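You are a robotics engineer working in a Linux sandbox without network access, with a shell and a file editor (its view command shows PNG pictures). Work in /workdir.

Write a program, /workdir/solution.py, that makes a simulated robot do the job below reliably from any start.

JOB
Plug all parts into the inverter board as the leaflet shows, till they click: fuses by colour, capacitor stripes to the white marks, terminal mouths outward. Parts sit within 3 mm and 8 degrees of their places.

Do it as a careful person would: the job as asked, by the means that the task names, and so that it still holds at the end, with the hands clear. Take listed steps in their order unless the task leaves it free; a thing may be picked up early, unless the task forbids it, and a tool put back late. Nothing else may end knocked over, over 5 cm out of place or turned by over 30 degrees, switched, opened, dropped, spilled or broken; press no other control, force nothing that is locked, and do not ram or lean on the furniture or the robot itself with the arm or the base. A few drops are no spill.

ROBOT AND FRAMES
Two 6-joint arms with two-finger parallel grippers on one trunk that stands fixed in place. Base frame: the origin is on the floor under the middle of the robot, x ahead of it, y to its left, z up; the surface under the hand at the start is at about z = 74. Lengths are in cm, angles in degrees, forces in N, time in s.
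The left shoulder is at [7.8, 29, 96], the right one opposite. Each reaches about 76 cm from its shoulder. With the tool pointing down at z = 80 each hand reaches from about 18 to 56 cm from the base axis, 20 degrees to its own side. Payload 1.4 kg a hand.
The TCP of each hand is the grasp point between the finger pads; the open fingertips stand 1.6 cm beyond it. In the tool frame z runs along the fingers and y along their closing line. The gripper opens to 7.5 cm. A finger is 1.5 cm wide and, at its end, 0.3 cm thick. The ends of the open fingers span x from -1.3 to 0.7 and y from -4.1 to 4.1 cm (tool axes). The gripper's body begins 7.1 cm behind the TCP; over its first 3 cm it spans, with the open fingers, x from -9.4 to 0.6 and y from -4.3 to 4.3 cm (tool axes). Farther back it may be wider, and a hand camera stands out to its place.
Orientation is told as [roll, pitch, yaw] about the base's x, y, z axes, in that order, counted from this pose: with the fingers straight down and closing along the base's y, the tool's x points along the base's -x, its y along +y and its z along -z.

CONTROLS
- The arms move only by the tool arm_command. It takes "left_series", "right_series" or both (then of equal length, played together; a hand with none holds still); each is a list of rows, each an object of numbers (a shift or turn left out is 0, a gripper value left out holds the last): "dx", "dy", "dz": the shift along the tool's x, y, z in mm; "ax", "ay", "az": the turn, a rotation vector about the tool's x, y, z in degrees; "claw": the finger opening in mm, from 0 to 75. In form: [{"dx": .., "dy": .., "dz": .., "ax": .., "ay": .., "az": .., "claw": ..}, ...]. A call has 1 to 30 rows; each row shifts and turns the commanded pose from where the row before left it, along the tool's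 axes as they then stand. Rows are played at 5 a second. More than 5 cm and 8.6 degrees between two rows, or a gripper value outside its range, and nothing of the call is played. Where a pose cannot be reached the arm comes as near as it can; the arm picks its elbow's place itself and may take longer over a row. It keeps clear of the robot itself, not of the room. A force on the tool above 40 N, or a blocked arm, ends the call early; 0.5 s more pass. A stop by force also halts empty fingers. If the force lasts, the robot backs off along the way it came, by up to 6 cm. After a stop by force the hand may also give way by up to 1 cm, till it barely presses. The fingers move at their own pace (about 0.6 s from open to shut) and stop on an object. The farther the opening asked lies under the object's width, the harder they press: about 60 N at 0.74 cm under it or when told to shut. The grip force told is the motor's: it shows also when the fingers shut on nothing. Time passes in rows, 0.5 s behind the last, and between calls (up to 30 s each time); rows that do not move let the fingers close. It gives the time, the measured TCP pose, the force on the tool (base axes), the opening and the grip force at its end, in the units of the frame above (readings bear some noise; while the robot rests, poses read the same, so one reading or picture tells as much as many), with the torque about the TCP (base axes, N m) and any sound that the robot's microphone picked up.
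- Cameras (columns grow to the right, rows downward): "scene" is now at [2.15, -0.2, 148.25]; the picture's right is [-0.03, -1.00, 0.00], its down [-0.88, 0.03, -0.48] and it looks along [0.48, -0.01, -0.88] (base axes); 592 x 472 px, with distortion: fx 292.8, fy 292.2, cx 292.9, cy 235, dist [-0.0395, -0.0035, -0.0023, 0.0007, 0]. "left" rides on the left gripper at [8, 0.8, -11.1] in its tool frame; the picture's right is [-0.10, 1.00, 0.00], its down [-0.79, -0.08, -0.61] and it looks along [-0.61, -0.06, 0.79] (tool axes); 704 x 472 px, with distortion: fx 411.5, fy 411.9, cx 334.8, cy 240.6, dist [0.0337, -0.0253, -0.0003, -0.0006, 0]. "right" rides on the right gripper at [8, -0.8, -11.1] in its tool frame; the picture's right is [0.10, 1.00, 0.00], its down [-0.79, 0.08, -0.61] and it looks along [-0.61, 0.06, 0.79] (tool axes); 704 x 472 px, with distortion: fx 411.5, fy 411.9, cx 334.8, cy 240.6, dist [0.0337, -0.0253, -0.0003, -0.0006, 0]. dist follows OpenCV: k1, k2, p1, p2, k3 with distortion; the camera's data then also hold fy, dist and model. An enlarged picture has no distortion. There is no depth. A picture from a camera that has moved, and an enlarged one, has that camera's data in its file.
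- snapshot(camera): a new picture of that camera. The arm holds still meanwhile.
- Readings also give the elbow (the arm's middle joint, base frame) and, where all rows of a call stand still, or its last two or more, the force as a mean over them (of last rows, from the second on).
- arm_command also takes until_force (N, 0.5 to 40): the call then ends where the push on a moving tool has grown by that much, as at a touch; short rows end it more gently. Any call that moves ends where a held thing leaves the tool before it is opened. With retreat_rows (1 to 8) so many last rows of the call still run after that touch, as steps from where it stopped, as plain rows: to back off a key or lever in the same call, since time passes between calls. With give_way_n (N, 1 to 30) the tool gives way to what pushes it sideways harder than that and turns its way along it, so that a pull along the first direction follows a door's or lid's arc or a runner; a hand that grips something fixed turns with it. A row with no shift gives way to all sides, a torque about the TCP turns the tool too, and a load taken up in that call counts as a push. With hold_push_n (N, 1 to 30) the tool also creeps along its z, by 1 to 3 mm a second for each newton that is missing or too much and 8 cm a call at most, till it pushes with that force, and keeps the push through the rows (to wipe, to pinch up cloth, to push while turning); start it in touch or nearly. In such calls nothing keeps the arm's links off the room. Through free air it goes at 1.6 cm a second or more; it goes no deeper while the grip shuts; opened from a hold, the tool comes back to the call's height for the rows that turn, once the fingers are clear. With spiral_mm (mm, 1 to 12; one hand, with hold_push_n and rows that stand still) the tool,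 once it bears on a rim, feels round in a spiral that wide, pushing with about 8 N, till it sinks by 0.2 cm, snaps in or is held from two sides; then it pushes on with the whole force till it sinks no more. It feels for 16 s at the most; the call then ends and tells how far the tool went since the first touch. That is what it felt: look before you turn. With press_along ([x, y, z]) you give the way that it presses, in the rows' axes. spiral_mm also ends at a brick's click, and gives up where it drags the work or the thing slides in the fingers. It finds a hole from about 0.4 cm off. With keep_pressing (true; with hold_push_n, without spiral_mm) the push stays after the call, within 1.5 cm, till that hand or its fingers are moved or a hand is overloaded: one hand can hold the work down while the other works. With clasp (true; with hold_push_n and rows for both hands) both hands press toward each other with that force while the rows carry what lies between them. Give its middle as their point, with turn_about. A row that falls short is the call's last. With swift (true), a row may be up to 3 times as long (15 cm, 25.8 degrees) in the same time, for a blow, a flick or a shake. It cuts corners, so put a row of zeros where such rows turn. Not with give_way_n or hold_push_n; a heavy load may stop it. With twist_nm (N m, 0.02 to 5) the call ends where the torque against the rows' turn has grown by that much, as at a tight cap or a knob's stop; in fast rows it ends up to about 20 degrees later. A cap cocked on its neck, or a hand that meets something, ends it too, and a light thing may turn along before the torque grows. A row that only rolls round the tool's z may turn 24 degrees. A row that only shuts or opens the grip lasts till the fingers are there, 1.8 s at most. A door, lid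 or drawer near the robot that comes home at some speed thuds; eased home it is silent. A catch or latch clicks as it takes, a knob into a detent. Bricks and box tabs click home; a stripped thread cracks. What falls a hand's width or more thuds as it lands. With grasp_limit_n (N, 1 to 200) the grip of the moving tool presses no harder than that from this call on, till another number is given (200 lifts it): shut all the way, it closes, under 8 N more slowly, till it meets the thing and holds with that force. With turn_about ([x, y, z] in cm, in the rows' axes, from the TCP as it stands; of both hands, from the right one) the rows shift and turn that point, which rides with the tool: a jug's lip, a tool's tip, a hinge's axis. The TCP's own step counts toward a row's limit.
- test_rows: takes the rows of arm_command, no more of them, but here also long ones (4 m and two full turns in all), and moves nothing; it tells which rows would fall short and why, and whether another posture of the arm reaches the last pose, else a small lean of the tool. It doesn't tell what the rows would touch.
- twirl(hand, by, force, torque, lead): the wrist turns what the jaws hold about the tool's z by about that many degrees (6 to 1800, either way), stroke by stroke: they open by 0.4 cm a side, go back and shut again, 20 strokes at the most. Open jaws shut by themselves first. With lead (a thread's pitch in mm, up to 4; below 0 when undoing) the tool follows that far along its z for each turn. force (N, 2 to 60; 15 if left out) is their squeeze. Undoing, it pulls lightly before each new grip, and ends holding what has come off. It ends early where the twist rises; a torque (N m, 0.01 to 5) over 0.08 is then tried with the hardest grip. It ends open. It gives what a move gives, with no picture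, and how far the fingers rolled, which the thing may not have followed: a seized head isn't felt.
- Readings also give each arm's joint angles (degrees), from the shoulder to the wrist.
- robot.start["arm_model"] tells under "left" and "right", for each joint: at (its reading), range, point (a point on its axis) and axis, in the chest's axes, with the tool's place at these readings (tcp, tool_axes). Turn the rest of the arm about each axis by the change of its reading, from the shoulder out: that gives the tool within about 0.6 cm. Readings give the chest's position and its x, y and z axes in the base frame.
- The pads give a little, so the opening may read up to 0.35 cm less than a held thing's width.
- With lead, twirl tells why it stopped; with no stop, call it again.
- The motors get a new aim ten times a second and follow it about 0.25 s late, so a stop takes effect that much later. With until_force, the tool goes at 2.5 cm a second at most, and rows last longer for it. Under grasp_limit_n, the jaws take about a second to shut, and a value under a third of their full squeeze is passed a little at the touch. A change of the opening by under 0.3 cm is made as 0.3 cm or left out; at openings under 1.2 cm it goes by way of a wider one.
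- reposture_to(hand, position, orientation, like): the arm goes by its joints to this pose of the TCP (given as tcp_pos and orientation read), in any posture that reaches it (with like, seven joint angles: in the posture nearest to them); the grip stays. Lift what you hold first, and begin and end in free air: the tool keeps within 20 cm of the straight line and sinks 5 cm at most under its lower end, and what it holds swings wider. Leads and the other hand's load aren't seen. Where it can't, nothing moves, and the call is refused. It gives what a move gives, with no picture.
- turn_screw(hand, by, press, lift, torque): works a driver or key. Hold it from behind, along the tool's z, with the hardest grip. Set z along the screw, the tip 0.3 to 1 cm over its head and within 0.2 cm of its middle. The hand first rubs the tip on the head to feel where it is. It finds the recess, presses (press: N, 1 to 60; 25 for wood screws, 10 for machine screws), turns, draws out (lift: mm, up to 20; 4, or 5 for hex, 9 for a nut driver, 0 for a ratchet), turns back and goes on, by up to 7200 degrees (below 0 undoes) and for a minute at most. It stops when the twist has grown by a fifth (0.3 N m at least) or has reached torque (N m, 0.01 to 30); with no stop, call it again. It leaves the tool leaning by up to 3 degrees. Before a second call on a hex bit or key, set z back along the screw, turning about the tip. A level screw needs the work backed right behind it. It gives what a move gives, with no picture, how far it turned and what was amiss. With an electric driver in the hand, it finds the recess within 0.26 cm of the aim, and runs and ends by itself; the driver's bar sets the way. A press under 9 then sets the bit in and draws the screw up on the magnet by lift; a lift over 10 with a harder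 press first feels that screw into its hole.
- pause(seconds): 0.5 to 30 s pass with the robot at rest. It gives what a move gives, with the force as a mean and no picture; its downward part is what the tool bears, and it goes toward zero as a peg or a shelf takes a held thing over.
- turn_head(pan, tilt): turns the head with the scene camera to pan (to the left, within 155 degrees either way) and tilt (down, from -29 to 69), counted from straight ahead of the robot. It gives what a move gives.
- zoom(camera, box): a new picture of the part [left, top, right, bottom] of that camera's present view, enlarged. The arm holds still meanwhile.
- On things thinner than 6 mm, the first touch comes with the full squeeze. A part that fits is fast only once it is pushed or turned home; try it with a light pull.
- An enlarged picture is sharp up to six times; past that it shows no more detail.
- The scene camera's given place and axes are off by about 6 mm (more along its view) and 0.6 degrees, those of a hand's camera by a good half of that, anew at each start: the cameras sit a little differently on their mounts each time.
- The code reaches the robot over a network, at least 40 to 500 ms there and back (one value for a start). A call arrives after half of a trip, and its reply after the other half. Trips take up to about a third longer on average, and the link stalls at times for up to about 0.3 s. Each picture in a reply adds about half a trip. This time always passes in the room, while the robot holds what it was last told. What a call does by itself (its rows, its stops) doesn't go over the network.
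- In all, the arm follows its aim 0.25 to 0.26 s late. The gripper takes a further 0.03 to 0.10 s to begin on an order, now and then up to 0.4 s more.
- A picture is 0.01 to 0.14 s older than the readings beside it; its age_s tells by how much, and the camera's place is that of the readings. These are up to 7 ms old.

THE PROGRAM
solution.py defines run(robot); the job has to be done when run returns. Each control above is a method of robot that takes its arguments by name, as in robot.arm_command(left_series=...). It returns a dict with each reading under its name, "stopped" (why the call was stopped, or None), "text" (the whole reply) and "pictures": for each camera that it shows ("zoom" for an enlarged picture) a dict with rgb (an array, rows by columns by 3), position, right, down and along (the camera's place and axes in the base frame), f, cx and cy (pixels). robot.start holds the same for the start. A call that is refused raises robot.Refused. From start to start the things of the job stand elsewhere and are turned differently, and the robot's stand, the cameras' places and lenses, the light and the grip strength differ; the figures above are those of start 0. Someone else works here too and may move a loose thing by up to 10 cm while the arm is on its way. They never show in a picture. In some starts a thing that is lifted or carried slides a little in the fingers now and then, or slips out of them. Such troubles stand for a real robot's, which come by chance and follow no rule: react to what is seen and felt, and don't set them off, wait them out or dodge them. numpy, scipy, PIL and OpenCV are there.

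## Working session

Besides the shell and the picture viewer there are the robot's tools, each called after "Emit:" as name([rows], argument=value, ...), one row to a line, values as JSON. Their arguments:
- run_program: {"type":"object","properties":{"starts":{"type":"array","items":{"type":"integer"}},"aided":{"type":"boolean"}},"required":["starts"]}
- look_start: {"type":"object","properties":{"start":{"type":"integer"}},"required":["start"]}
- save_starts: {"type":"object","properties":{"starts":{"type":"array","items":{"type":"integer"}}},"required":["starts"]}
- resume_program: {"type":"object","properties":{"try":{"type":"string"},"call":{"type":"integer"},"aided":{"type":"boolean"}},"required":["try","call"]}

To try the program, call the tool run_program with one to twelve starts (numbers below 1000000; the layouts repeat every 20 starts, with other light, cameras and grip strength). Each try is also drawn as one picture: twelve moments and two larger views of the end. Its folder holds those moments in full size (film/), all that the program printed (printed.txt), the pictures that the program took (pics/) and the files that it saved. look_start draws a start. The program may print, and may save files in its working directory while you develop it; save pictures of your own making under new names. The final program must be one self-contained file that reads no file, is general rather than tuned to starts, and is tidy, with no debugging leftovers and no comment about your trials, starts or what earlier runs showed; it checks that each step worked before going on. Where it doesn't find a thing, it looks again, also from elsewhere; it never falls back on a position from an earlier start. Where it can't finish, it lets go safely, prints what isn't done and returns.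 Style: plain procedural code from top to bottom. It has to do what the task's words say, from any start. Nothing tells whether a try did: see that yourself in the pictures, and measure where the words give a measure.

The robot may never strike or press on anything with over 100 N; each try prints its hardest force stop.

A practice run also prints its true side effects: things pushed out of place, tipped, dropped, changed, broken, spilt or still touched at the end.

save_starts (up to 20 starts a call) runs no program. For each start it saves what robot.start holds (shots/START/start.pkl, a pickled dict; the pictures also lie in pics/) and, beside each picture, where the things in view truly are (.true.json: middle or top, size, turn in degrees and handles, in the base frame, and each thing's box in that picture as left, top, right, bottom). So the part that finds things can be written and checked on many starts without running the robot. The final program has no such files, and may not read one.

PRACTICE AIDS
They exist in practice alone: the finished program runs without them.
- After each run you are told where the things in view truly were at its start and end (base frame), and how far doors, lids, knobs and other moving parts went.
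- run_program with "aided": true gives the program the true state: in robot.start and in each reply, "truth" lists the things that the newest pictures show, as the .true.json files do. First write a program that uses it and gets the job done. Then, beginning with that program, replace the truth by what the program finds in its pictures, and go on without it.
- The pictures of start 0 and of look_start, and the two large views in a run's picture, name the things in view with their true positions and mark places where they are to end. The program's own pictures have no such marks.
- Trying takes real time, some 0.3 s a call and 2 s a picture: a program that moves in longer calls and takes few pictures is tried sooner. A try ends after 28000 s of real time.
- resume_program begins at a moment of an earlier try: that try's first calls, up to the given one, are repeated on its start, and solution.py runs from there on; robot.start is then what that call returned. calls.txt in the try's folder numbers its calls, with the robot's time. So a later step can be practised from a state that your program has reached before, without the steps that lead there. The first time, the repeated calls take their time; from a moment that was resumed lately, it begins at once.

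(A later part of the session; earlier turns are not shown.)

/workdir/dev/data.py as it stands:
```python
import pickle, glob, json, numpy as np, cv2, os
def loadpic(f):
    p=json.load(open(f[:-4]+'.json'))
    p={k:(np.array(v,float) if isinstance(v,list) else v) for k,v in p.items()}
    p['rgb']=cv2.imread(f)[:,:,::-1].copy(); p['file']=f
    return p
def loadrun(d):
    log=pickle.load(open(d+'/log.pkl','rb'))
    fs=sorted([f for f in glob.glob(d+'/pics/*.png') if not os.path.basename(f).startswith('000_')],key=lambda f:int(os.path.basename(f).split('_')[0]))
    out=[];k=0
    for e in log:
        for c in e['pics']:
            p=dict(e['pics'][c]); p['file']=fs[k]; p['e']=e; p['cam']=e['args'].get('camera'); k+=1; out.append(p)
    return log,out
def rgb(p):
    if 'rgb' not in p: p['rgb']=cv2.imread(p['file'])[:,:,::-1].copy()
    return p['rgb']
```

```bash
cd /workdir; cat src/s9b_skills.py
```

```text
# ---------------------------------------------------------------- taking, passing on and laying down

def back_off(hand, opening):
    """Opens the fingers and draws them back along their own axis."""
    grip(hand, opening)
    glide(hand, tool(hand) @ BACK, speed=5, rest=0)


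def close_in(hand, goal, short):
    """Brings the open fingers to a pose along their own axis, in steps. Returns whether they got there, or so short of it."""
    if norm(offset(goal @ BACK, tool(hand)) * [1, 1, 0.2, 0.05, 0.05, 0.05]) > 0.35:
        glide(hand, goal @ pose([0, 0, -3.1]), learn=True)
    glide(hand, goal @ pose([0, 0, -1.5]), speed=3, learn=True)
    say('  half way', offset(goal @ pose([0, 0, -1.5]), tool(hand)), forces(hand), 'open', gap(hand))  #dev
    for _ in range(2):
        glide(hand, goal, speed=3)
        say('  close_in', offset(goal, tool(hand)), forces(hand))  #dev
        miss = offset(goal, tool(hand))[:3]
        if norm(miss * [1, 0.7, 0.8]) < 0.4:
            break
    return norm(miss / [0.55, 0.8, short]) < 1


def lookout(part, hand, T):
    """Pose T, raised as far as the camera needs to see the part over what stands in front of it."""
    points = carry(part.pose, part_balls(part.kind)[:27, :3])
    points = (points + middle(part.kind, part.pose)) / 2
    solids = [planes(carry(B, box(*(2 * half)))) for B, half, name in obstacles(part) if name not in ('bench', 'holder')]
    poses = [T] + [P for P in (pose([0, 0, 4]) @ T, pose([0, 0, 8]) @ T) if np.isfinite(strain(hand, P))
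                   and in_frame(dict(S.lens[hand], pose=P @ mount(hand)), points, 30).all()]
    return min(poses, key=lambda P: hidden(points, (P @ mount(hand))[:3, 3], solids).mean() + 0.03 * P[2, 3])


def pick(part, take):
    """Takes a resting part, unless a close look shows that it calls for another grasp."""
    _, hand, G, width = take

    def costs():
        blocks = round_about(part, middle(part.kind, part.pose))
        return pick_costs((part.pose @ G)[None], np.array([width]), blocks, SPARES)[:, 0]

    choice, goal = costs().argmin(), part.pose @ G
    opening = width + 2 * SPARES[choice]
    park(OTHER[hand])
    if clearance(placed(np.array([goal, goal @ BACK]), hand_balls(7.5)), [S.stand]).min() < 3 \
            and not allowed(hand, route(hand, solve(hand, goal @ BACK), opening) + [solve(hand, goal)]):
        S.misses += [goal] * 3
        say('  not allowed')  #dev
        return
    travel(hand, lookout(part, hand, goal @ BACK), claw=opening, rest=3)
    if not examine(part, hand):
        return
    goal = part.pose @ G
    if not np.isfinite(costs().min() + strain(hand, goal) + strain(hand, goal @ BACK)):
        return
    if costs()[choice] > costs().min() + 1:
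        grip(hand, width + 2 * SPARES[costs().argmin()])
    S.misses.append(goal)
    there = close_in(hand, goal, 1)
    if there:
        grip(hand, 0)
    say('  gripped', gap(hand), 'of', width)  #dev
    if not there or not 0.35 < gap(hand) < width + 0.45:
        part.pose = part.pose if lean(goal) < 45 and gap(hand) > 0.35 else None
        back_off(hand, max(width + 1.5, gap(hand)))
        raise Trouble('the grip on the %s missed' % part.name)
    part.hand, part.hold = hand, squared(part.kind, inv(tool(hand)) @ part.pose)
    glide(hand, pose([0, 0, 1.5]) @ tool(hand) @ pose([0, 0, -1.5 * (lean(goal) < 15)]), speed=3)
    look_held(part)
    S.misses.pop()


def slide(part, hand, start, shift):
    """Slides a part that can't be gripped where it lies. It has to be found anew afterwards."""
    say('SLIDE', part.name, hand, 'lean', lean(start), 'q', solve(hand, start), 'shift', shift)  #dev
    park(OTHER[hand])
    travel(hand, pose([0, 0, 2.5]) @ start, claw=0, rest=3)
    part.pose = None
    glide(hand, start)
    push = thrust(hand, start[:3, 3], 1.5)
    play(hand, [S.aim[hand] + push / 2, S.aim[hand] + push])
    say('  pressed', offset(start, tool(hand)), forces(hand))  #dev
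    play(hand, leading(hand, [solve(hand, pose(shift * share) @ start) for share in np.linspace(0.07, 1, 14)]) + push, rest=2)
    say('  slid', offset(pose(shift) @ start, tool(hand)), forces(hand))  #dev
    glide(hand, pose([0, 0, 4]) @ tool(hand))


def hand_over(part, seat, where):
    """Passes a part to the other hand, which takes it with the given grasp, unless it has slid on the way."""
    giver, kind, (_, taker, G, width) = part.hand, part.kind, seat
    park(taker)
    travel(giver, where @ inv(part.hold), rest=3)
    look_held(part)
    T = tool(giver) @ part.hold
    rooms = [between_hands(inv(part.hold)[None], np.array([gap(giver) + 0.08]), G[None], np.array([width]), spare)[0]
             for spare in SPARES[:4]]
    if not part.firm or norm(offset(where, T)[3:]) > 12 or max(rooms) < 0.2:
        return
    opening = width + 2 * next(spare for spare, room in zip(SPARES, rooms) if room >= min(max(rooms) - 0.1, 0.4))
    travel(taker, T @ G @ BACK, claw=opening, rest=3)
    for _ in range(3):
        held_at, T, pic = tool(giver), tool(giver) @ part.hold, snapshot(taker, part)
        score, seen = rate(kind, [pic], spotted(kind, pic, [T], 0.8, 1)[0], [0.3] * 3 + [1.5] * 3, prior=T)
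        say('  taker sees', score, offset(T @ G, seen @ G), 'q', joints(giver), joints(taker), 'rooms', np.array(rooms)); show('taker', pic, [(kind.model, seen)], middle(kind, seen))  #dev
        T = seen if score > 0.4 else T
        if close_in(taker, T @ G, 0.7) and norm(offset(held_at, tool(giver))[:3]) < 0.35:
            grip(taker, 0)
            say('  taken', gap(taker), 'of', width, forces(taker), 'giver moved', offset(held_at, tool(giver))[:3])  #dev
            if max(width - 0.6, 0.35) < gap(taker) < width + 0.35:
                part.hand, part.hold = taker, squared(kind, inv(tool(taker)) @ tool(giver) @ inv(held_at) @ T)
                back_off(giver, gap(giver) + 2 * SPARE + 0.1)
                park(giver)
                return look_held(part)
        say('  NOT taken; giver moved', offset(held_at, tool(giver))[:3])  #dev
        back_off(taker, opening)
        look_held(part)
    part.firm = False
    raise Trouble('the %s hand missed the %s' % (taker, part.name))


def lay_down(part, seats):
    hand, width = part.hand, gap(part.hand) + 0.1
    T = plan_laying(part, seats, width)
    say('  lay at', middle(part.kind, T), 'up', T[2, :3], 'lean', lean(T @ inv(part.hold)))  #dev
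    goal = T @ inv(part.hold)
    park(OTHER[hand])
    travel(hand, pose([0, 0, 2.5]) @ goal)
    check_grip(part)
    glide(hand, pose([0, 0, -0.05]) @ goal)
    part.hand, part.pose, part.laid = None, T, part.laid + 1
    back_off(hand, width + 2 * SPARE)


# ---------------------------------------------------------------- plugging in

HOVER = 2.2  # run-up of the pins, over which the joints take up their friction
ERRORS = box(*[np.arange(-0.36, 0.37, 0.04)] * 2)  # by how much the pictures may misplace the pins


def caught(miss, blur):
    """The chance that pins which are so far off find their holes."""
    return 1 / (1 + np.exp((norm(miss) - 0.11) / blur))


def bring_witness(part, target):
    """Brings the other hand's camera to where it sees a held part and its place from the side, if there is such a view."""
    hand, other, point = part.hand, OTHER[part.hand], target[:3, 3] + [0, 0, 2]
    ray, solids, views = unit(point - (tool(hand) @ mount(hand))[:3, 3]), hiders(part), []
    holder, pressing = (whole_arm(hand, joints(hand) + thrust(hand, point, force)) for force in (0, 22))
    points = np.vstack([carry(T, part_balls(part.kind)[:, :3]) for T in (tool(hand) @ part.hold, pose([0, 0, 1]) @ target)])
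    for q in viewpoints(other, point, (21, 35)):
        eye, arm = (tool_at(other, q) @ mount(other))[:3, 3], whole_arm(other, q)
        line = np.array([(*(point + share * (eye - point)), 1.5) for share in np.arange(0.3, 1, 0.1)])
        if apart(arm, holder) > 7 and apart(arm, pressing) > 4.5 and apart(line, holder) > 0 and clearance(arm, [S.stand]) > 4:
            view = unit(point - eye)
            views.append((2 * hidden(points, eye, solids).mean() + (view @ ray) ** 2 + 0.7 * view[2] + norm(point - eye) / 40, q))
    say('  side views', len(views), np.sort([v[0] for v in views])[:3])  #dev
    for _, q in sorted(views, key=lambda v: v[0])[:3]:
        with suppress(Trouble):
            travel(other, q, claw=7.5)
            return True
    return False


def board_in(pic, guess):
    """Where a picture shows the board, or None."""
    T, _, quality = fit(BOARD, [pic], guess, [0.5] * 3 + [1] * 3, reaches=(7, 5, 4, 3, 2, 1.5, 1.2, 1.2))
    if quality < 0.5:
        say('  weak board', pic['camera'], quality)  #dev
        T, _, quality = max((T, _, quality), search(BOARD, pic, [guess, S.board], 40, [0.7] * 3 + [2] * 3), key=lambda f: f[2])
        say('  NO BOARD' if quality < 0.38 else '  then', quality)  #dev
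    return T if quality > 0.38 else None


def sight_seat(part, target, seat, watched):
    """Looks at a held part and the board together. Corrects 'seat': the part's place as the arm's readings have it."""
    slot, pics = inv(S.board) @ target, [snapshot(part.hand, BOARD)]
    board = board_in(pics[0], seat @ inv(slot))
    if board is not None and watched:
        side = zoom(OTHER[part.hand], target[:3, 3] + [0, 0, 2], 2, BOARD)
        seen = board_in(side, S.board)
        pics += [] if seen is None else [dict(side, pose=board @ inv(seen) @ side['pose'])]
    look_held(part, pics)
    return seat if board is None else board @ slot


def next_aim(misses):
    """Where the holes most likely are, given the places where the pins have not gone in."""
    belief = (1 + (norm(ERRORS) / 0.16) ** 2) ** -3
    for miss in misses:
        belief *= 1 - 0.7 * caught(ERRORS - miss, 0.02)
    return ERRORS[(caught(ERRORS[:, None] - ERRORS, 0.04) @ belief).argmax()]


def plug(part, target):
    """Sets the pins down where the pictures show their holes, or else close by, and presses the part home.

    One camera tells little about the part's distance and tilt, so after a miss the other hand's camera joins in.
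    """
    hand, pin, planned, first = part.hand, part.kind.pin, part.hold, not part.tried

    def held_as_planned():
        return part.firm and norm(offset(planned, part.hold) * [1, 1, 1, 0.05, 0.05, 0.05]) < 0.6 \
            and np.isfinite(strain(hand, target @ inv(part.hold), 57))

    park(OTHER[hand])
    travel(hand, pose([0, 0, pin + HOVER]) @ target @ inv(part.hold), rest=3)
    watched = not first and bring_witness(part, target)
    seat, height, drift, misses, S.clicked = target, 0.7, np.zeros(2), [], False
    for attempt in range(9):
        aim = next_aim(misses) - drift
        glide(hand, seat @ pose([*aim, pin + height]) @ inv(part.hold), learn=True)
        seat = sight_seat(part, target, seat, watched)
        place = offset(seat, tool(hand) @ part.hold)
        say(' ABOVE', attempt, 'aim', aim, 'place', place, 'seat', offset(target, seat), 'lean', lean(tool(hand)), 'watched', watched)  #dev
        if place[2] < pin + 0.2:
            height = min(height + 0.35, 1.4)
        elif held_as_planned() and norm(place[:2] - aim) < 0.7 and norm(place[3:]) < 3:
            part.tried = True
            set_down(hand, carry(part.hold, [0, 0, -pin]), carry(seat, [*aim, 0]))
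            say(' LAND', 'place', offset(seat, tool(hand) @ part.hold), 'pin', pin, forces(hand))  #dev
            misses.append(press_home(part, target, seat, watched)[:2])
            drift += 0.4 * np.clip(misses[-1] - aim - drift, -0.25, 0.25)
        if S.clicked:
            part.hand, part.pose, part.seated = None, target, True
            back_off(hand, gap(hand) + 2 * SPARE)
            part.seated = S.clicked
            return
        if first and part.tried or not held_as_planned():
            part.tried = True
            return glide(hand, pose([0, 0, HOVER]) @ tool(hand), speed=5)
        glide(hand, seat @ pose([*aim, pin + HOVER]) @ inv(part.hold), speed=5)
    part.firm = False
    raise Trouble('the %s does not find its holes' % part.name)


def press_home(part, target, seat, watched):
    """Presses harder and harder while the pins sink in, till the part clicks, and then eases off.

    A lighter grip lets a part that sits askew in the fingers right itself. Returns where the part was last seen, in the frame of its place.
    """
    hand, T = part.hand, tool(part.hand) @ part.hold
    place, push = offset(seat, T), thrust(hand, T[:3, 3], 1)
    bottom = leading(hand, [solve(hand, pose([0, 0, -np.clip(place[2], 0, 0.4)]) @ tool(hand))])[-1]
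    for force, hardest_grip, sunk in ((12, 200, 0.15), (24, 200, 0.3), (24, 26, 0.3), (31, 22, 0.3)):
        try:
            play(hand, np.linspace(S.aim[hand], bottom + force * push, 5)[1:], rest=2, hardest_grip=hardest_grip)
        except Trouble:
            if not S.clicked:
                raise
        if not S.clicked:
            seat = sight_seat(part, target, tool(hand) @ part.hold @ inv(nudge(np.eye(4), place)), watched)
            place = offset(seat, tool(hand) @ part.hold)
            say(' PRESS', force + (hardest_grip < 99), 'place', place, forces(hand), S.clicked)  #dev
        else: say(' PRESS', force + (hardest_grip < 99), 'snap', forces(hand))  #dev
        if S.clicked or place[2] > part.kind.pin - sunk:
            break
    play(hand, [(S.aim[hand] + joints(hand)) / 2, joints(hand)], rest=0)
    return place


# ---------------------------------------------------------------- the job

NO_SEATS = {hand: [] for hand in HANDS}


def present_grasp(part):
    """The grasp with which a part is held, rated like the nearest of its kind's grasps."""
    table, G = grasps_of(part.kind), inv(part.hold)
    k = [norm(((table.pose - G)[:, :3] * [2, 2, 2, 1]).reshape(-1, 12)).argmin()]
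    return SimpleNamespace(pose=G[None], width=np.array([gap(part.hand) + 0.08]), cost=table.cost[k], aside=table.aside[k])


def pass_on(part, target, seats):
    """Plugs a held part in, or gives it to the other hand, or lays it down: whichever promises most."""
    hand, grasp, limit = part.hand, present_grasp(part), detour_cost(part, seats) + 3
    if not part.firm or norm(offset(part.hold, squared(part.kind, part.hold))[3:]) > 5:
        return lay_down(part, seats)
    direct = min([seat[0] for seat in seatings(part, target, hand, grasp, 1)] + [limit])
    take = (grasp.cost[0], hand, grasp.pose[0], grasp.width[0])
    cost, _, seat, where = handover(part, [take], seats[OTHER[hand]], direct - 2 * (direct < limit))
    say('OPTIONS', part.name, hand, 'direct', direct, 'handover', cost if seat else None, 'limit', limit)  #dev
    if seat:
        hand_over(part, seat, where)
    elif direct < limit:
        plug(part, target)
    else:
        lay_down(part, seats)


def fetch(name, seats):
    """Takes the handiest loose part of a kind."""
    if name in missing():
        survey({name})
    plans = [(*plan_fetch(part, seats), part) for part in loose_parts() if part.name == name and part.pose is not None]
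    cost, take, part = min(plans, key=lambda plan: plan[0], default=(0, None, None))
    sliding = cost > S.random.uniform(25, 32) and plan_slide(part)
    if sliding:
        return slide(part, *sliding)
    if take is None:
        for part in loose_parts():
            part.pose = None
        raise Trouble('no %s is within reach' % name)
    say('FETCH', name, take[1], 'cost', cost, 'at', middle(part.kind, part.pose), 'lean', lean(part.pose @ take[2]), 'w', take[3])  #dev
    pick(part, take)


def recover():
    """After trouble: notes what has left the fingers and lifts the hands off whatever they touch."""
    call('pause', seconds=1)
    for hand in HANDS:
        part = held_by(hand)
        if part and gap(hand) < 0.35:
            part.hand = part.pose = None
        if clearance(placed(tool(hand), carried_balls(hand, gap(hand))), obstacles()) < 1:
            with suppress(Trouble):
                glide(hand, pose([0, 0, 2.5]) @ tool(hand))


def filled(target):
    return any(part.seated and part.pose is target for part in S.parts)


def fill(name, target):
    """Gets a part of that name into its place, as far as that can be done."""
    seats = all_seatings(next(part for part in S.parts if part.name == name and not part.seated), target)
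    for _ in range(24):
        checkpoint()  #dev
        part = held_by('left') or held_by('right')
        try:
            if part is None:
                fetch(name, seats)
            elif part.name != name:
                lay_down(part, NO_SEATS)
            else:
                pass_on(part, target, seats)
        except Trouble as trouble:
            print('Trying again:', trouble)
            say('TROUBLE', trouble)  #dev
            recover()
        if filled(target):
            return


def inspect():
    """Looks at the board from above. A part that is not in its place, or the wrong way round, counts as loose again."""
    for hand in HANDS:
        park(hand)
    pic = zoom('scene', S.board[:3, 3], 4.5)
    for part in S.parts:
        if part.seated:
            kind, view, turned = part.kind, dict(pic, hiders=hiders(part)), part.pose @ turn(z=180)
            right, wrong = (rate(kind, [view], T, [0.15, 0.15, 0.1, 1, 1, 2])[0] for T in (part.pose, turned))
            if right < 0.55 or wrong > right + 0.04: say('  inspect', part.name, right, wrong)  #dev
            if wrong > max(right + 0.12, 0.5):
                part.seated, part.pose = False, turned
            elif right < (0.43 if S.popped else 0.25):
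                part.seated, part.pose = False, None
    cv2.imwrite('o%04d_inspect.jpg' % len(LOG), overlay(pic, [(p.kind.model, p.pose) for p in S.parts if p.seated][-3:], 2))  #dev


def read_places():
    """Each step's places as (name, pose), with the fuses sorted by the colours of the labels on the board."""
    steps = [[(name, S.board @ pose(slot)) for name, slot in step] for step in STEPS]
    pic = zoom('scene', S.board[:3, 3], 4.5)
    for step in steps:
        names, targets = zip(*step)
        if names[0].endswith('fuse'):
            label = box(np.arange(-1.4, 1.5, 0.2), (-2, -1.6), (-1.3,))
            colours = np.float32([[np.median(colours_at(pic, carry(T, label)), axis=0) for T in targets]])
            hues = cv2.cvtColor(colours * S.balance['scene'], cv2.COLOR_RGB2HSV)[0, :, 0]
            say('  label hues', hues)  #dev
            step[:] = zip(min(itertools.permutations(names), key=lambda order: np.sqrt(
                abs(hues - [np.mean(SHADES[KINDS[name].colour][0]) for name in order])).sum()), targets)
    return steps


def get_ready():
    """Finds the board and the fixtures, calibrates the arms and finds the parts."""
    for hand in HANDS:
        park(hand)
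    call('turn_head', pan=0, tilt=58)
    find_board()
    find_stand()
    balance([S.lens['scene']])
    map_fixtures(scene_tiles())
    S.fixtures.append(UNKNOWN)
    for hand in HANDS:
        calibrate_arm(hand)
    survey(set(KINDS))


def let_go(hand):
    """Lays down what the hand holds, or else lowers it over the bench as far as there is room, and takes the hand away."""
    for _ in range(3):
        try:
            if held_by(hand):
                lay_down(held_by(hand), NO_SEATS)
            return park(hand)
        except Trouble:
            recover()
    with suppress(Trouble):
        if held_by(hand):
            travel(hand, pose([30, 8 * SIDE[hand], 88], DOWN))
            room = clearance(placed(tool(hand), carried_balls(hand, gap(hand))), obstacles())
            glide(hand, pose([0, 0, min(0.2 - room, 0)]) @ tool(hand))
            back_off(hand, gap(hand) + 2 * SPARE)


def run(robot):
    begin(robot)
    try:
        get_ready()
        due = []
        for step in read_places():
            due += [SimpleNamespace(name=name, target=target, tries=3) for name, target in step]
            while any(place.tries and not filled(place.target) for place in due):
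                for place in due:
                    if place.tries and not filled(place.target):
                        place.tries -= 1
                        fill(place.name, place.target)
                with suppress(Trouble):
                    inspect()
    except Trouble as trouble:
        print('Giving up:', trouble)
    for hand in HANDS:
        let_go(hand)
    left = [part.name for part in S.parts if not part.seated]
    print('Not plugged in: ' + ', '.join(left) if left else 'All parts are plugged in.')
```

```bash
cd /workdir; cat src/s4_arms.py src/s5_room.py
```

```text
# ---------------------------------------------------------------- readings and calibration
# Each arm has 24 corrections: joint offsets, joint give under load, a nudge of its base and one of its camera.

CORRECTION_MEAN = np.r_[np.zeros(6), 0, 0.05, 0.02, 0.27, 0.15, 0, np.zeros(12)]
CORRECTION_SIGMA = np.r_[0.7, 0.5, 0.5, 2.5, 1.8, 1.5, 0.01, 0.04, 0.04, 0.12, 0.2, 0.01,
                         1.2, 0.7, 0.7, 0.4, 0.5, 0.5, 0.3, 0.3, 0.3, 0.25, 0.25, 0.25]
BACKLASH = np.array([0.17, 0.07, 0.02, 0.05, 0.05, 0.06])
STIFFNESS = np.array([80, 80, 80, 10, 10, 10])  # N m per radian


def call(name, **arguments):
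    try:
        reply = getattr(S.robot, name)(**arguments)
    except S.robot.Refused as refusal:
        raise Trouble('%s was refused: %s' % (name, refusal))
    if 'left_tcp_pos' in reply:
        S.now = reply
    for sound in re.findall(r'\b(snap|pop)\b', ' '.join(re.findall('heard:.*', reply['text']))):
        S.clicked = sound == 'snap'
        S.popped |= sound == 'pop'
    return reply


def read_tool(hand):
    R = Rotation.from_euler('xyz', S.now[hand + '_orientation'], degrees=True).as_matrix()
    return pose(S.now[hand + '_tcp_pos'], R @ DOWN)


def gap(hand):
    return S.now[hand + '_finger_gap']


def joints(hand):
    """The joint readings, made finer with the reading of the tool's place."""
    q = np.delete(S.now[hand + '_joint angles'], 2)
    miss = carry(inv(forward(hand, q)), S.now[hand + '_tcp_pos'])
    return q + np.linalg.lstsq(joint_twists(hand, q, np.eye(4))[:3], miss, rcond=0.05)[0]


def loads(hand, q):
    """The torque (N m) that the arm's weight puts on each joint."""
    tool, places, axes = chain(hand, q)
    centres = np.vstack([(places[1:4] + places[2:5]) / 2, places[4], carry(tool, [-3.5, 0, -9])])
    weights = np.array([0.128, 0.098, 0.044, 0.039, 0.078]) * (np.arange(1, 6) >= np.arange(6)[:, None])
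    arms = ((centres - places[:, None]) * weights[..., None]).sum(1)
    return arms[:, 0] * axes[:, 1] - arms[:, 1] * axes[:, 0]


def stand(hand):
    shoulder = pose([6, 30 * SIDE[hand], 96])
    return nudge(shoulder, S.correction[hand][12:18]) @ inv(shoulder)


def mount(hand):
    return nudge(S.mount[hand], S.correction[hand][18:])


def true_joints(hand, q):
    return q + S.correction[hand][:6] + S.correction[hand][6:12] * loads(hand, q)


def settled_joints(hand):
    """The joint readings, less the play that the last motion has taken up."""
    q = joints(hand)
    return q - BACKLASH * S.way[hand]


def tool_at(hand, q):
    return stand(hand) @ forward(hand, true_joints(hand, q))


def tool(hand):
    """Where the tool truly is."""
    return tool_at(hand, settled_joints(hand))


def rough_joints(hand, T):
    """The readings at which the tool is about at T, or at each of a stack of poses."""
    c = S.correction[hand]
    return inverse(hand, inv(stand(hand)) @ T) - c[:6] - c[6:12] * [0, 10, 5.2, 0.4, 0, 0]


def solve(hand, T):
    """The readings at which the tool is truly at T."""
    q = rough_joints(hand, T)
    return q + inverse(hand, inv(stand(hand)) @ T) - true_joints(hand, q)


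def weigh(information, shift, angle):
    """A whitening matrix for a fit, with a floor under its errors."""
    spread = inv(information + 1e-4 * np.eye(6)) + np.diag([shift ** 2] * 3 + [angle ** 2] * 3)
    return np.linalg.cholesky(inv(spread)).T


def calibrate(hand):
    """Fits the arm's corrections to all sightings of the board and of the hand's own fingers."""
    for _ in range(3):
        c = S.correction[hand]
        A, b = [np.diag(1 / CORRECTION_SIGMA)], [(CORRECTION_MEAN - c) / CORRECTION_SIGMA]
        for q, seen, white in S.sightings[hand] + S.finger_sightings[hand]:
            frame = mount(hand) @ seen
            J = np.zeros((6, 24))
            J[:, 18:] = lever(seen)
            if q is None:
                miss = offset(frame, np.eye(4))
            else:
                miss = offset(tool_at(hand, q) @ frame, S.board)
                J[:, :6] = joint_twists(hand, true_joints(hand, q), frame)
                J[:, 6:12] = J[:, :6] * loads(hand, q)
                J[:, 12:18] = lever(inv(pose([6, 30 * SIDE[hand], 96])) @ S.board)
            trust = 1 if _ == 0 else 1 / np.sqrt(1 + norm(white @ miss) ** 2 / 25)
            A.append(trust * white @ J)
            b.append(trust * white @ miss)
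        S.correction[hand] = c + np.linalg.lstsq(np.vstack(A), np.concatenate(b), rcond=None)[0]


def lever(T):
    """How a frame that lies at T in another is nudged by a nudge of that other (6 x 6)."""
    R = T[:3, :3]
    return np.block([[R.T, (np.radians(np.cross(np.eye(3), T[:3, 3])) @ R).T], [np.zeros((3, 3)), R.T]])


# ---------------------------------------------------------------- pictures

def given_pose(pic):
    U, _, V = np.linalg.svd(np.c_[pic['right'], pic['down'], pic['along']])
    return pose(pic['position'], U @ V)


def hiders(skip=None):
    """The hands, the fixtures and the parts that are held or seated, as solids in the world."""
    solids = [s for hand in HANDS for s in moved(hand_solids(gap(hand)), tool(hand), 0.06)]
    names = ('stand', 'holder') + ('base', 'board', 'socket') * (skip is not BOARD)
    solids += [planes(carry(T, box(*(2 * half - 0.1)))) for T, half, name in S.fixtures if name in names]
    for part in S.parts:
        if (part.seated or part.hand) and part is not skip:
            T = tool(part.hand) @ part.hold if part.hand else part.pose
            solids += moved([planes(box(*part.kind.size[:2], (0, part.kind.size[2])))], T, 0.08)
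    return solids


def dress(pic, camera, skip):
    pic = dict(pic, camera=camera, hiders=hiders(skip))
    pic['pose'] = S.scene_fix @ given_pose(pic) if camera == 'scene' else tool(camera) @ mount(camera)
    return pic


def snapshot(camera, skip=None):
    pic = dress(call('snapshot', camera=camera)['pictures'][camera], camera, skip)
    S.lens[camera] = pic
    return pic


def zoom(camera, point, times, skip=None):
    """An enlarged picture round a point of the world."""
    whole = dict(S.lens[camera])
    if camera != 'scene':
        whole['pose'] = tool(camera) @ mount(camera)
    size = np.array(whole['rgb'].shape[1::-1])
    corner = np.clip(pixel(whole, point) - size / times / 2, 0, size - size / times)
    reply = call('zoom', camera=camera, box=[int(v) for v in (*corner, *(corner + size / times))])
    return dress(reply['pictures']['zoom'], camera, skip)


# ---------------------------------------------------------------- moving
# S.aim holds the commanded joints. Friction keeps each joint behind its aim, as a rule by S.lag and just now by S.trail,
# so fine moves aim that far ahead.

def row(step):
    return dict(zip(('dx', 'dy', 'dz', 'ax', 'ay', 'az'), (step * [10, 10, 10, 1, 1, 1]).tolist()))


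def rows_to(hand, aims):
    """Rows that take the commanded pose through the given joint angles."""
    rows, q, A = [], S.aim[hand], forward(hand, S.aim[hand])
    for aim in aims:
        for count in itertools.count(1):
            poses = [A] + [forward(hand, q + (aim - q) * (k + 1) / count) for k in range(count)]
            steps = np.array([offset(a, b) for a, b in zip(poses, poses[1:])])
            if norm(steps[:, :3]).max() < 4 and norm(steps[:, 3:]).max() < 8.4:
                break
        rows += [row(step) for step in steps]
        q, A = aim, poses[-1]
    return rows


def play(hand, aims, claw=None, rest=1, hardest_grip=200):
    """Plays a path of commanded joint angles."""
    aims = [np.clip(aim, LOW + 0.3, HIGH - 0.3) for aim in aims]
    rows = rows_to(hand, aims) + [{'dx': 0.} for _ in range(rest)]
    if claw is not None:
        rows[0]['claw'] = float(np.clip(10 * claw, 0, 75))
    before = joints(hand)
    if aims:
        S.aim[hand], S.trail[hand] = aims[-1], np.zeros(6)
    for first in range(0, len(rows), 30):
        reply = call('arm_command', grasp_limit_n=hardest_grip, **{hand + '_series': rows[first:first + 30]})
        if reply['stopped'] or 'out of reach' in reply['text']:
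            for each in HANDS if reply['stopped'] else [hand]:
                S.aim[each], S.adrift[each] = joints(each), True
            raise Trouble('the %s arm was stopped: %s' % (hand, reply['stopped'] or 'out of reach'))
    q = joints(hand)
    ahead = S.aim[hand] - q
    S.way[hand] = np.where(abs(q - before) > 0.15, np.sign(np.where(abs(ahead) > 0.2, ahead, q - before)), S.way[hand])


def anchor(hand):
    """Makes the commanded pose a known one again. The hand has to be in free air."""
    q = np.clip(joints(hand), LOW + 1, HIGH - 1)
    T = forward(hand, q)
    angles = Rotation.from_matrix(T[:3, :3] @ DOWN).as_euler('xyz', degrees=True)
    with suppress(Trouble):
        call('reposture_to', hand=hand, position=T[:3, 3].tolist(), orientation=angles.tolist(),
             like=np.insert(q, 2, 0).tolist())
        S.adrift[hand] = False
    S.aim[hand] = q


def leading(hand, path):
    """Aims that make the joints follow a path of wanted angles in spite of their friction."""
    path = np.vstack([settled_joints(hand), path])
    way = np.sign(path[-1] - path[0]) * (abs(path[-1] - path[0]) > 0.12)
    lag = np.where(way > 0, *S.lag[hand])
    lag += 0.8 * (S.trail[hand] * way > 0) * (abs(S.trail[hand]) - lag)
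    return list(path + np.where(way == 0, S.way[hand] * BACKLASH, way * (lag + BACKLASH)))


def learn_lag(hand, motion):
    """Notes how far the joints trail their aims after they have turned by so much in free air."""
    q = joints(hand)
    trail = np.clip(S.aim[hand] - q, -2.2, 2.2)
    S.trail[hand] = trail * (abs(motion) > 0.4) * (trail * motion > 0)
    for side, known in zip((1, -1), S.lag[hand]):
        known += 0.2 * (q[2] > 55) * (S.trail[hand] * side > 0) * np.clip(abs(trail) - known, -0.5, 0.5)


def thrust(hand, point, force):
    """How far the aims have to lead the soft joints to press straight down on a point with that force."""
    arms = np.degrees(joint_twists(hand, joints(hand), inv(tool(hand)) @ pose(point))[2]) / 100
    return np.degrees(-force * arms / STIFFNESS)


def glide(hand, goal, speed=2.5, learn=False, rest=2):
    """Moves the tool in a straight line to a true pose, at so many cm a second."""
    start, before = tool(hand), joints(hand)
    step = offset(start, goal)
    swing = abs(solve(hand, goal) - before)[:3].max()
    count = int(max(norm(step[:3]) * 5 / speed, norm(step[3:]) / speed, swing * 1.8 / speed, 1.5) + 0.5)
    play(hand, leading(hand, [solve(hand, between(start, goal, (k + 1) / count)) for k in range(count)]), rest=rest)
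    if learn:
        learn_lag(hand, joints(hand) - before)


def set_down(hand, tip, point):
    """Lowers a point of the tool frame on to a point just below it and lets it bear there lightly.

    The wrist steers, in small steps, while the other joints rest in their friction. Then the shoulder alone goes down.
    """
    shoulder_lag = max(S.trail[hand][1], S.lag[hand][0, 1])
    for steps_left in range(9, -1, -1):
        q, T, step = joints(hand), tool(hand) @ pose(tip), np.zeros(6)
        J = T[:3, :3] @ joint_twists(hand, q, pose(tip))[:3]
        step[[1, 3, 4]] = np.linalg.solve(J[:, [1, 3, 4]], point - T[:3, 3])
        aim = q + (S.lag[hand][0] - S.lag[hand][1]) / 2
        if norm(J[:2, 3:] @ step[3:]) < 0.11 - 0.006 * steps_left or not steps_left:
            break
        way = np.sign(step) * (abs(step) > 0.09) * [0, 0, 0, 1, 1, 0]
        lead = way * (np.where(way > 0, *S.lag[hand]) + BACKLASH * (1 - way * S.way[hand]))
        aim = np.where(way == 0, aim, q + step + lead)
        play(hand, [(S.aim[hand] + aim) / 2, aim])
    say('   steered', 9 - steps_left, norm(J[:2, 3:] @ step[3:]), 'q3', q[2])  #dev
    down, push = (q + step + shoulder_lag + 0.6 - aim) * np.eye(6)[1], thrust(hand, point, 4)
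    play(hand, [aim + down * share for share in (0.5, 0.7, 0.85, 1, 1)] + [aim + down + push * share for share in (0.5, 1)])


def grip(hand, opening):
    play(hand, [], claw=opening, rest=3)


# ---------------------------------------------------------------- keeping clear of things
# An obstacle is a box: (pose of its middle, half sizes, name). A hand is a set of balls: rows of place and radius.

def block(T, *spans, name=''):
    corners = box(*spans)
    return T @ pose(corners.mean(0)), np.ptp(corners, axis=0) / 2, name


STAND = ((-20, 16.4), 84, (80.2, 86.4))  # the robot's stand reaches over the bench
UNKNOWN = block(np.eye(4), (0, 200), 400, (0, TABLE_Z + 6), name='all that may stand on the bench')


def part_blocks(part_kind, T, name=''):
    size = part_kind.size
    ends = part_kind.model.corners[part_kind.model.corners[:, 2] < -0.1]
    return [block(T, size[0], size[1], (0, size[2]), name=name),
            block(T, *zip(ends.min(0)[:2], ends.max(0)[:2]), (-part_kind.pin, 0), name=name)]


def finger_balls():
    """One finger, measured from the edge of the gap."""
    balls = []
    table = np.array([(z, *x, *y) for z, x, y in FINGER[::-1]])
    for z in (1.5, 1.0, 0.4, -0.3, -1.33, -2.4, -3.6, -5.2, -7.1):
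        back, front, inner, outer = (np.interp(z, table[:, 0], column) for column in table[:, 1:].T)
        for x in np.linspace(back, front, 3 if z > 0 else 4 if z > -3 else 5):
            balls += [(x, y, z, 0.035 * (1.5 - z)) for y in (inner, outer)]
    return np.array(balls)


FINGER_BALLS = finger_balls()
BODY_BALLS = np.array([(x, y, -8.7, 1.9) for x in (-8, -5.4, -2.8, -0.3) for y in (-4, -1.4, 1.4, 4)]
                      + [(-4.4, 0, -12.5, 3.8), (-4.4, 0, -16.6, 4.4), (1.5, 0, -12.6, 1.6), (4.5, 0, -12.6, 1.6),
                         (8.6, 0, -12, 2.3)])
HAND_BALLS = np.vstack([FINGER_BALLS, FINGER_BALLS * [1, -1, 1, 1], BODY_BALLS])
JAW = np.repeat([0.5, -0.5, 0], [len(FINGER_BALLS), len(FINGER_BALLS), len(BODY_BALLS)])[:, None] * [0, 1, 0, 0]


def hand_balls(opening):
    return HAND_BALLS + np.multiply.outer(opening, JAW)


def placed(T, balls):
    """Balls carried to a pose, or to each of a stack of poses."""
    points = balls[..., :3] @ np.swapaxes(T[..., :3, :3], -1, -2) + T[..., None, :3, 3]
    return np.concatenate([points, np.broadcast_to(balls[..., 3:], (*points.shape[:-1], 1))], -1)


def arm_balls(hand, q):
    """The links above the hand."""
    _, places, axes = chain(hand, true_joints(hand, q))
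    centres = [places[2] + (places[3] - places[2]) * share for share in (0, 0.25, 0.5, 0.75, 1)]
    return placed(stand(hand), np.c_[centres + [places[4] + 4 * axes[4], places[4] - 4 * axes[4]],
                                     [6, 4.5, 4.5, 4.5, 4.6, 3.7, 3.7]])


def part_balls(part_kind):
    """Points all over a part, in its own frame."""
    (w, t, h), pin = part_kind.size, part_kind.pin
    points = itertools.product(np.linspace(-w / 2, w / 2, 3), (-t / 2, 0, t / 2), (0, h / 2, h))
    tips = part_kind.model.corners[part_kind.model.corners[:, 2] < 0.01 - pin]
    points = np.vstack([list(points), box(*zip(tips.min(0)[:2], tips.max(0)[:2]), (-pin,))])
    return np.c_[points, np.zeros(len(points))]


def clearance(balls, blocks):
    """The least distance between a set of balls (or each of a stack of sets) and the boxes; below 0 they overlap."""
    balls = balls.astype(np.float32)
    frames, halves = (np.array([b[k] for b in blocks], np.float32) for k in (0, 1))
    x, y, z = (abs(balls[..., :3] @ frames[:, :3, k].T - (frames[:, :3, k] * frames[:, :3, 3]).sum(1)) - halves[:, k]
               for k in range(3))
    outside = np.sqrt(np.maximum(x, 0) ** 2 + np.maximum(y, 0) ** 2 + np.maximum(z, 0) ** 2)
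    return (outside + np.minimum(np.maximum(np.maximum(x, y), z), 0) - balls[..., 3:]).min((-1, -2))


def near(blocks, point, distance):
    return [b for b in blocks if clearance(np.r_[point, 0][None], [b]) < distance]


def apart(a, b):
    """The least distance between two sets of balls, or between the sets of two stacks."""
    a, b = a[..., :, None, :], b[..., None, :, :]
    return (norm(a[..., :3] - b[..., :3]) - a[..., 3] - b[..., 3]).min((-1, -2))


def obstacles(skip=None):
    blocks = list(S.fixtures)
    for part in S.parts:
        if part is not skip and part.pose is not None and part.hand is None:
            blocks += part_blocks(part.kind, part.pose, part.name)
    return blocks


def held_by(hand):
    return next((part for part in S.parts if part.hand == hand), None)


def carried_balls(hand, opening):
    """The hand and what it holds, in the tool frame."""
    part = held_by(hand)
    return np.vstack([hand_balls(opening)] + ([placed(part.hold, part_balls(part.kind))] if part else []))


def whole_arm(hand, q):
    return np.vstack([placed(tool_at(hand, q), carried_balls(hand, gap(hand))), arm_balls(hand, q)])


def path_room(hand, path, balls, blocks, other):
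    """How much room is to spare along a path of joint angles. Less is asked for close to its two ends."""
    samples = [path[0]]
    for a, b in zip(path, path[1:]):
        count = int((abs(b - a) * [1, 1, 0.8, 0.5, 0.4, 0.3]).max() / 2.5) + 1
        samples += [a + (b - a) * (k + 1) / count for k in range(count)]
    ends, least = [tool_at(hand, path[0]), tool_at(hand, path[-1])], 99.
    for q in samples[1:-1]:
        T = tool_at(hand, q)
        away = min(norm(T[:3, 3] - end[:3, 3]) + 0.1 * norm(offset(end, T)[3:]) for end in ends)
        all_balls = np.vstack([placed(T, balls), arm_balls(hand, q)])
        room = min(clearance(all_balls, blocks), apart(all_balls, other) - 0.5)
        least = min(least, room - min(0.3 + 0.3 * away, 2.2))
        if least < -1:
            break
    return least


def allowed(hand, aims):
    """Whether the arm's own guard lets it follow a path of joint angles past the robot's body and the other arm."""
    path = np.vstack([S.aim[hand], *aims])
    path = np.linspace(path[:-1], path[1:], 24 // len(aims) + 1, axis=1)[:, 1:].reshape(-1, 6)
    poses = [forward(hand, q) for q in (S.aim[hand], *path)]
    rows = [row(offset(a, b)) for a, b in zip(poses, poses[1:])]
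    with suppress(Trouble):
        return 'would meet' not in call('test_rows', **{hand + '_series': rows})['text']
    return True


def route(hand, goal, opening):
    """A path of joint angles to the goal that keeps clear of everything: straight, or by a few waypoints."""
    start, other = joints(hand), whole_arm(OTHER[hand], joints(OTHER[hand]))
    balls, blocks = carried_balls(hand, opening), obstacles()

    def raised(q, height):
        return rough_joints(hand, pose([0, 0, height]) @ tool_at(hand, q))

    def drawn_back(q):
        back = rough_joints(hand, tool_at(hand, q) @ pose([0, 0, -5]))
        return [back] * int(apart(whole_arm(hand, q), other) < 5 and slack(back) > 3)

    paths, leaving, arriving = [[]], drawn_back(start), drawn_back(goal)
    for height in (2, 4, 7, 11):
        paths += [[raised((start + goal) / 2, height)], [raised(start, height)], [raised(goal, height)],
                  [raised(start, height), raised(goal, height)]]
    for spread in np.linspace(0.2, 1.5, 150):
        shift = S.random.normal(size=6) * [15, 15, 20, 30, 25, 40] * spread + np.array([0, -12, 5, 0, 0, 0]) * spread
        paths.append([start + (goal - start) * share + shift for share in ((0.5,), (0.1, 0.9))[S.random.integers(2)]])
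    if leaving or arriving:
        paths = [path for vias in paths for path in (vias, leaving + vias + arriving)]
    best = (-0.9, None)
    for vias in paths:
        if all(slack(q) > 1.5 for q in vias):
            room = path_room(hand, [start] + vias + [goal], balls, blocks, other)
            if room > best[0] and not parked(OTHER[hand]) and not allowed(hand, vias + [goal]):
                say('  guard says no', hand, room)  #dev
                room = min(room - 0.8, -0.8)
            best = max(best, (room, vias), key=lambda b: b[0])
            if room > 0:
                break
    if best[1] is None:
        raise Trouble('no clear way for the %s arm' % hand)
    return best[1] + [goal]


def travel(hand, goal, claw=None, rest=2):
    """Takes the arm through free air to a true pose or to given joint angles."""
    if S.adrift[hand]:
        anchor(hand)
    goal = solve(hand, goal) if np.ndim(goal) == 2 else np.array(goal, float)
    if slack(goal) < -1:
        raise Trouble('the %s arm does not reach that far' % hand)
    path = route(hand, goal, max(gap(hand), claw or 0))
    last = goal - ([joints(hand)] + path)[-2]
    way = np.clip(last / 1.5, -1, 1)
    path[-1] = goal + way * np.where(way > 0, *S.lag[hand])
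    slow = path[-1] - last * min(0.5, 2.5 / max(abs(last).max(), 0.1))
    play(hand, path[:-1] + [slow, path[-1]], claw, rest)
    if rest and abs(joints(hand) - goal).max() > 4:
        S.adrift[hand] = True
        raise Trouble('the %s arm did not arrive' % hand)
    if rest > 2:
        learn_lag(hand, last)


PARKED = np.array([-61., 5, 95, 80, 90, 0])


def parked(hand):
    return abs(joints(hand) - PARKED).max() < 5


def park(hand):
    if not parked(hand):
        travel(hand, PARKED, rest=0)
```

```bash
cd /workdir; export OMP_NUM_THREADS=1; cat tmp/t1.py | head -30; cat tmp/c2.py | head -20; python3 tmp/t1.py runs/042_start36 transformer 130 150 2>&1 | head -20; ls runs/042_start36 | head -30 | tr '\n' ' '; ls runs/042_start36/film
```

```text
exec(open('/workdir/dev/lib.py').read())
d,name=sys.argv[1],sys.argv[2]
for f in sorted(glob.glob(d+'/p[0-9]*.pkl')):
    n=int(os.path.basename(f)[1:-4])
    if int(sys.argv[3])<=n<=int(sys.argv[4]):
        t=pickle.load(open(f,'rb'))
        for q in t[4] or []:
            if name in q['name']: print(n,t[0]['camera'],{k:v for k,v in q.items() if k not in('name','box')})
import pickle,sys,numpy as np
np.set_printoptions(precision=2,suppress=True,linewidth=200)
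d,h,a,b=sys.argv[1],sys.argv[2],int(sys.argv[3]),int(sys.argv[4])
f=open(d+'/moves.pkl','rb'); pq=None
F=lambda v:' '.join('%5.1f'%x for x in v)
while True:
    try: n,st,stop=pickle.load(f)
    except EOFError: break
    q,aim,g,Fo=st[h]
    if a<=n<=b: print(n,'q',F(q),'| dq',F(q-pq),'| aim-q',F(aim-q),'| F',np.round(Fo).astype(int),'STOP' if stop else '')
    pq=q
134 right {'centre': [56.7, -23.8, 75.5], 'size': [3.6, 3.0, 3.7], 'yaw': 53.0, 'tilt': 90, 'foot_top_z': [74.0, 77.0]}
139 right {'centre': [56.1, -23.7, 77.8], 'size': [3.6, 3.0, 3.7], 'yaw': 53.0, 'tilt': 91, 'foot_top_z': [76.3, 79.3]}
144 scene {'centre': [78.4, -29.8, 1.8], 'size': [3.6, 3.0, 3.7], 'yaw': -111.0, 'tilt': 90, 'foot_top_z': [0.0, 3.6]}
145 scene {'centre': [78.4, -29.8, 1.8], 'size': [3.6, 3.0, 3.7], 'yaw': -111.0, 'tilt': 90, 'foot_top_z': [0.0, 3.6]}
146 scene {'centre': [78.4, -29.8, 1.8], 'size': [3.6, 3.0, 3.7], 'yaw': -111.0, 'tilt': 90, 'foot_top_z': [0.0, 3.6]}
147 scene {'centre': [78.4, -29.8, 1.8], 'size': [3.6, 3.0, 3.7], 'yaw': -111.0, 'tilt': 90, 'foot_top_z': [0.0, 3.6]}
148 scene {'centre': [78.4, -29.8, 1.8], 'size': [3.6, 3.0, 3.7], 'yaw': -111.0, 'tilt': 90, 'foot_top_z': [0.0, 3.6]}
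149 scene {'centre': [78.4, -29.8, 1.8], 'size': [3.6, 3.0, 3.7], 'yaw': -111.0, 'tilt': 90, 'foot_top_z': [0.0, 3.6]}
c0069.pkl c0077.pkl c0090.pkl c0102.pkl c0130.pkl c0139.pkl c0141.pkl c0169.pkl c0211.pkl c0253.pkl c0297.pkl c0301.pkl c0330.pkl c0343.pkl c0351.pkl c0364.pkl c0372.pkl c0376.pkl c0386.pkl c0390.pkl c0399.pkl c0412.pkl c0425.pkl c0433.pkl c0446.pkl c0455.pkl c0469.pkl c0488.pkl c0496.pkl c0510.pkl 00_0s.png
01_44s.png
02_94s.png
03_167s.png
04_278s.png
05_432s.png
06_586s.png
07_742s.png
08_923s.png
09_1140s.png
10_1331s.png
11_1564s.png
```

```bash
cd /workdir; cat dev/lib.py | head -60; cat dev/x12.py; cat dev/tail.py | head -90
```

```text
import sys,glob,pickle,json,os
sys.path.insert(0,'/workdir/dev')
exec(''.join(open(f).read() for f in sorted(glob.glob('/workdir/src/s*.py'))))
from data import *
np.set_printoptions(precision=2,suppress=True,linewidth=200)
_t=open('/workdir/dev/tail.py').read(); exec(_t[_t.index('def overlay'):])
def named(truth):
    out=[];n=0
    for q in truth:
        if q['name'] in TN:
            name=TN[q['name']]
            if 'fuse' in name: name=('yellow','green','orange')[n]+' fuse'; n+=1
            out.append((name,truth_pose(q)))
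    return out
def shot_truth(s):
    d=json.load(open(glob.glob('/workdir/shots/%d/pics/*scene.true.json'%(s%20))[0])); return d if isinstance(d,list) else d['things']
def runpics(d):
    out=[]
    ps=sorted(glob.glob(d+'/p[0-9]*.pkl'),key=lambda f:int(os.path.basename(f)[1:-4]))
    fs=sorted([f for f in glob.glob(d+'/pics/*.png') if not os.path.basename(f).startswith('000_')],key=lambda f:int(os.path.basename(f).split('_')[0]))
    if len(fs)==len(ps)+1: del fs[3]
    byn={int(os.path.basename(f).split('_')[0]):f for f in fs}
    for f,g in zip(ps,fs):
        n=int(os.path.basename(f)[1:-4]); t=pickle.load(open(f,'rb')); p=t[0]; p['file']=g; p['n']=n; p['tools'],p['parts'],p['board']=t[1:4]; out.append(p)
    return out
def moves(d):
    out={}
    with open(d+'/moves.pkl','rb') as f:
        while True:
            try: n,st,stop=pickle.load(f); out[n]=st
            except EOFError: return out
import functools
@functools.lru_cache(None)
def pic_files(d):
    ps=sorted(glob.glob(d+'/p[0-9]*.pkl')); fs=sorted([f for f in glob.glob(d+'/pics/*.png') if not os.path.basename(f).startswith('000_')],key=lambda f:int(os.path.basename(f).split('_')[0]))
    js=[json.load(open(f[:-4]+'.json')) for f in fs]; out={}; i=0
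    for f in ps:
        p=pickle.load(open(f,'rb'))[0]
        for k in range(i,len(fs)):
            j=js[k]
            if 'position' in j and norm(np.array(j['position'])-p['position'])<.006 and norm(np.array(j['along'])-p['along'])<2e-3 and abs(j.get('f',j.get('fx',0))-p['f'])<1 and abs(j['cx']-p['cx'])<1 and abs(j['cy']-p['cy'])<1:
                out[int(os.path.basename(f)[1:-4])]=fs[k]; i=k+1; break
    return out
def pic_at(d,n):
    """Picture of call n with its state restored into S."""
    t=pickle.load(open(d+'/p%04d.pkl'%n,'rb')); p=t[0]
    p['file']=pic_files(d)[n]; p['tools'],parts,S.board,p['truth'],S.balance,S.fixtures=t[1:7]
    rgb(p); S.parts=[SimpleNamespace(name=a,kind=KINDS[a],pose=T,hand=h,hold=H,seated=s,firm=True,laid=0,tried=False,doubted=0) for a,T,h,H,s in parts]
    globals()['tool']=lambda h:p['tools'][h][0]; globals()['gap']=lambda h:p['tools'][h][1]
    p['hiders']=hiders(); return p
def load(d,ck,n):
    restore('/workdir/runs/%s/c%04d.pkl'%(d,ck)); S.popped=False
    for p in S.parts: p.tried=getattr(p,'tried',False); p.doubted=0
    with open('/workdir/runs/%s/moves.pkl'%d,'rb') as f:
        while True:
            k,st,_=pickle.load(f)
            if k>n: break
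            S.aim={h:st[h][1] for h in HANDS}
def run(robot):
    S.robot,S.now=robot,robot.start; load('034_start27',231,231); S.random=np.random.default_rng(0)
    S.lens['scene']=snapshot('scene')
    t=S.board@pose(STEPS[2][0][1]); fill('heat sink',t); say('=====',filled(t))


# ======== dev only
import pickle, time, builtins, traceback, os
np.set_printoptions(precision=2,suppress=True,linewidth=250)
LOG=[]; _call=call
def fmt(x):
    if isinstance(x,(float,np.floating)): return '%.2f'%x
    if isinstance(x,np.ndarray) and x.ndim==1: return '['+' '.join(('%.2f' if abs(v)<10 else '%.0f')%v for v in x).replace('-0.','-.').replace(' 0.',' .')+']'
    return x
def say(*a):
    with open('out.txt','a') as f: builtins.print('[%d %.0fs]'%(len(LOG),S.now['clock']),*map(fmt,a),file=f)
def forces(h): return 'F=%s'%np.round(S.now[h+'_ft_force']).astype(int)
def yaw_of(T): return round(np.degrees(np.arctan2(*T[1::-1,0 if abs(T[2,0])<.7 else 2])))
def call(name,**k):
    r=_call(name,**k); LOG.append(name)
    if r.get('truth'): S.truth=r['truth']
    s=[l for l in r['text'].split('\n') if not l.startswith(('left_','right_','clock','chest','head pan','stops so far')) and l.strip() and 'joints allow' not in l]
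    if name in('snapshot','zoom'): s=[l for l in s if 'heard' in l]
    if s: say('  text:',' | '.join(s)[:400])
    if name in('arm_command','reposture_to'):
        with open('moves.pkl','ab') as f: pickle.dump((len(LOG),{h:(joints(h),S.aim[h],gap(h),S.now[h+'_ft_force']) for h in HANDS},r['stopped']),f)
    return r
_dress=dress
def dress(pic,camera,skip):
    p=_dress(pic,camera,skip)
    d={k:v for k,v in p.items() if k not in('rgb','like','bare','log','hiders') and type(k)==str}
    pickle.dump((d,{h:(tool(h),gap(h)) for h in HANDS},[(q.name,q.pose,q.hand,q.hold,q.seated) for q in S.parts],getattr(S,'board',None),getattr(S,'truth',None),dict(S.balance),list(S.fixtures)),open('p%04d.pkl'%len(LOG),'wb'))
    return p
def checkpoint():
    d={k:v for k,v in vars(S).items() if k not in('robot','now','lens','parts')}
    d['parts']=[{k:v for k,v in vars(q).items() if k!='kind'} for q in S.parts]
    d['lens']={c:{k:(v[:,:,:0] if k=='rgb' else v) for k,v in p.items() if k not in('like','bare','log') and type(k)==str} for c,p in S.lens.items()}
    d['bench'],d['taken']=np.packbits(S.bench),np.packbits(S.taken); d['clock']=S.now['clock']
    pickle.dump(d,open('c%04d.pkl'%len(LOG),'wb'))
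def restore(f):
    d=pickle.load(open(f,'rb')); vars(S).update(d)
    S.parts=[SimpleNamespace(kind=KINDS[q['name']],**q) for q in d['parts']]
    S.bench,S.taken=(np.unpackbits(d[k]).reshape(380,600)>0 for k in('bench','taken'))
def overlay(pic,items,k=1,gamma=0.8):
    im=cv2.resize((255*(pic['rgb'][:,:,::-1]/255.)**gamma).astype(np.uint8),None,fx=k,fy=k,interpolation=cv2.INTER_CUBIC)
    for model,T in items:
        E=seen_edges(model,pic,T)
        for u,v in (pixel(pic,carry(T,E[:,:3]))+.5)*k-.5: cv2.circle(im,(int(u*16),int(v*16)),10,(0,0,255),-1,cv2.LINE_AA,4)
    return im
def crop(pic,items,point,k=2,size=400):
    im=overlay(pic,items,k); u,v=np.clip(pixel(pic,point)*k-size/2,0,np.array(im.shape[1::-1])-size).astype(int)
    return im[v:v+size,u:u+size]
def show(tag,pic,items,point): cv2.imwrite('o%04d_%s.jpg'%(len(LOG),tag.replace(' ','_')),crop(pic,items,point))
TN={'smoothing capacitor':'capacitor','changeover relay':'relay','blade fuse':'yellow fuse','driver module':'driver','terminal plug':'terminal','heat sink':'heat sink','drive transformer':'transformer','ring choke':'choke'}
def truth_pose(q):
    k=KINDS[TN[q['name']]]; R=rot([0,0,q['yaw']])
    if q['tilt']>40: R=R@(rot([0,-q['tilt'],0]) if k.flat==0 else rot([q['tilt'],0,0]))
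    return pose(q['centre'],R)@pose([0,0,-(k.size[2]-k.pin)/2])
```

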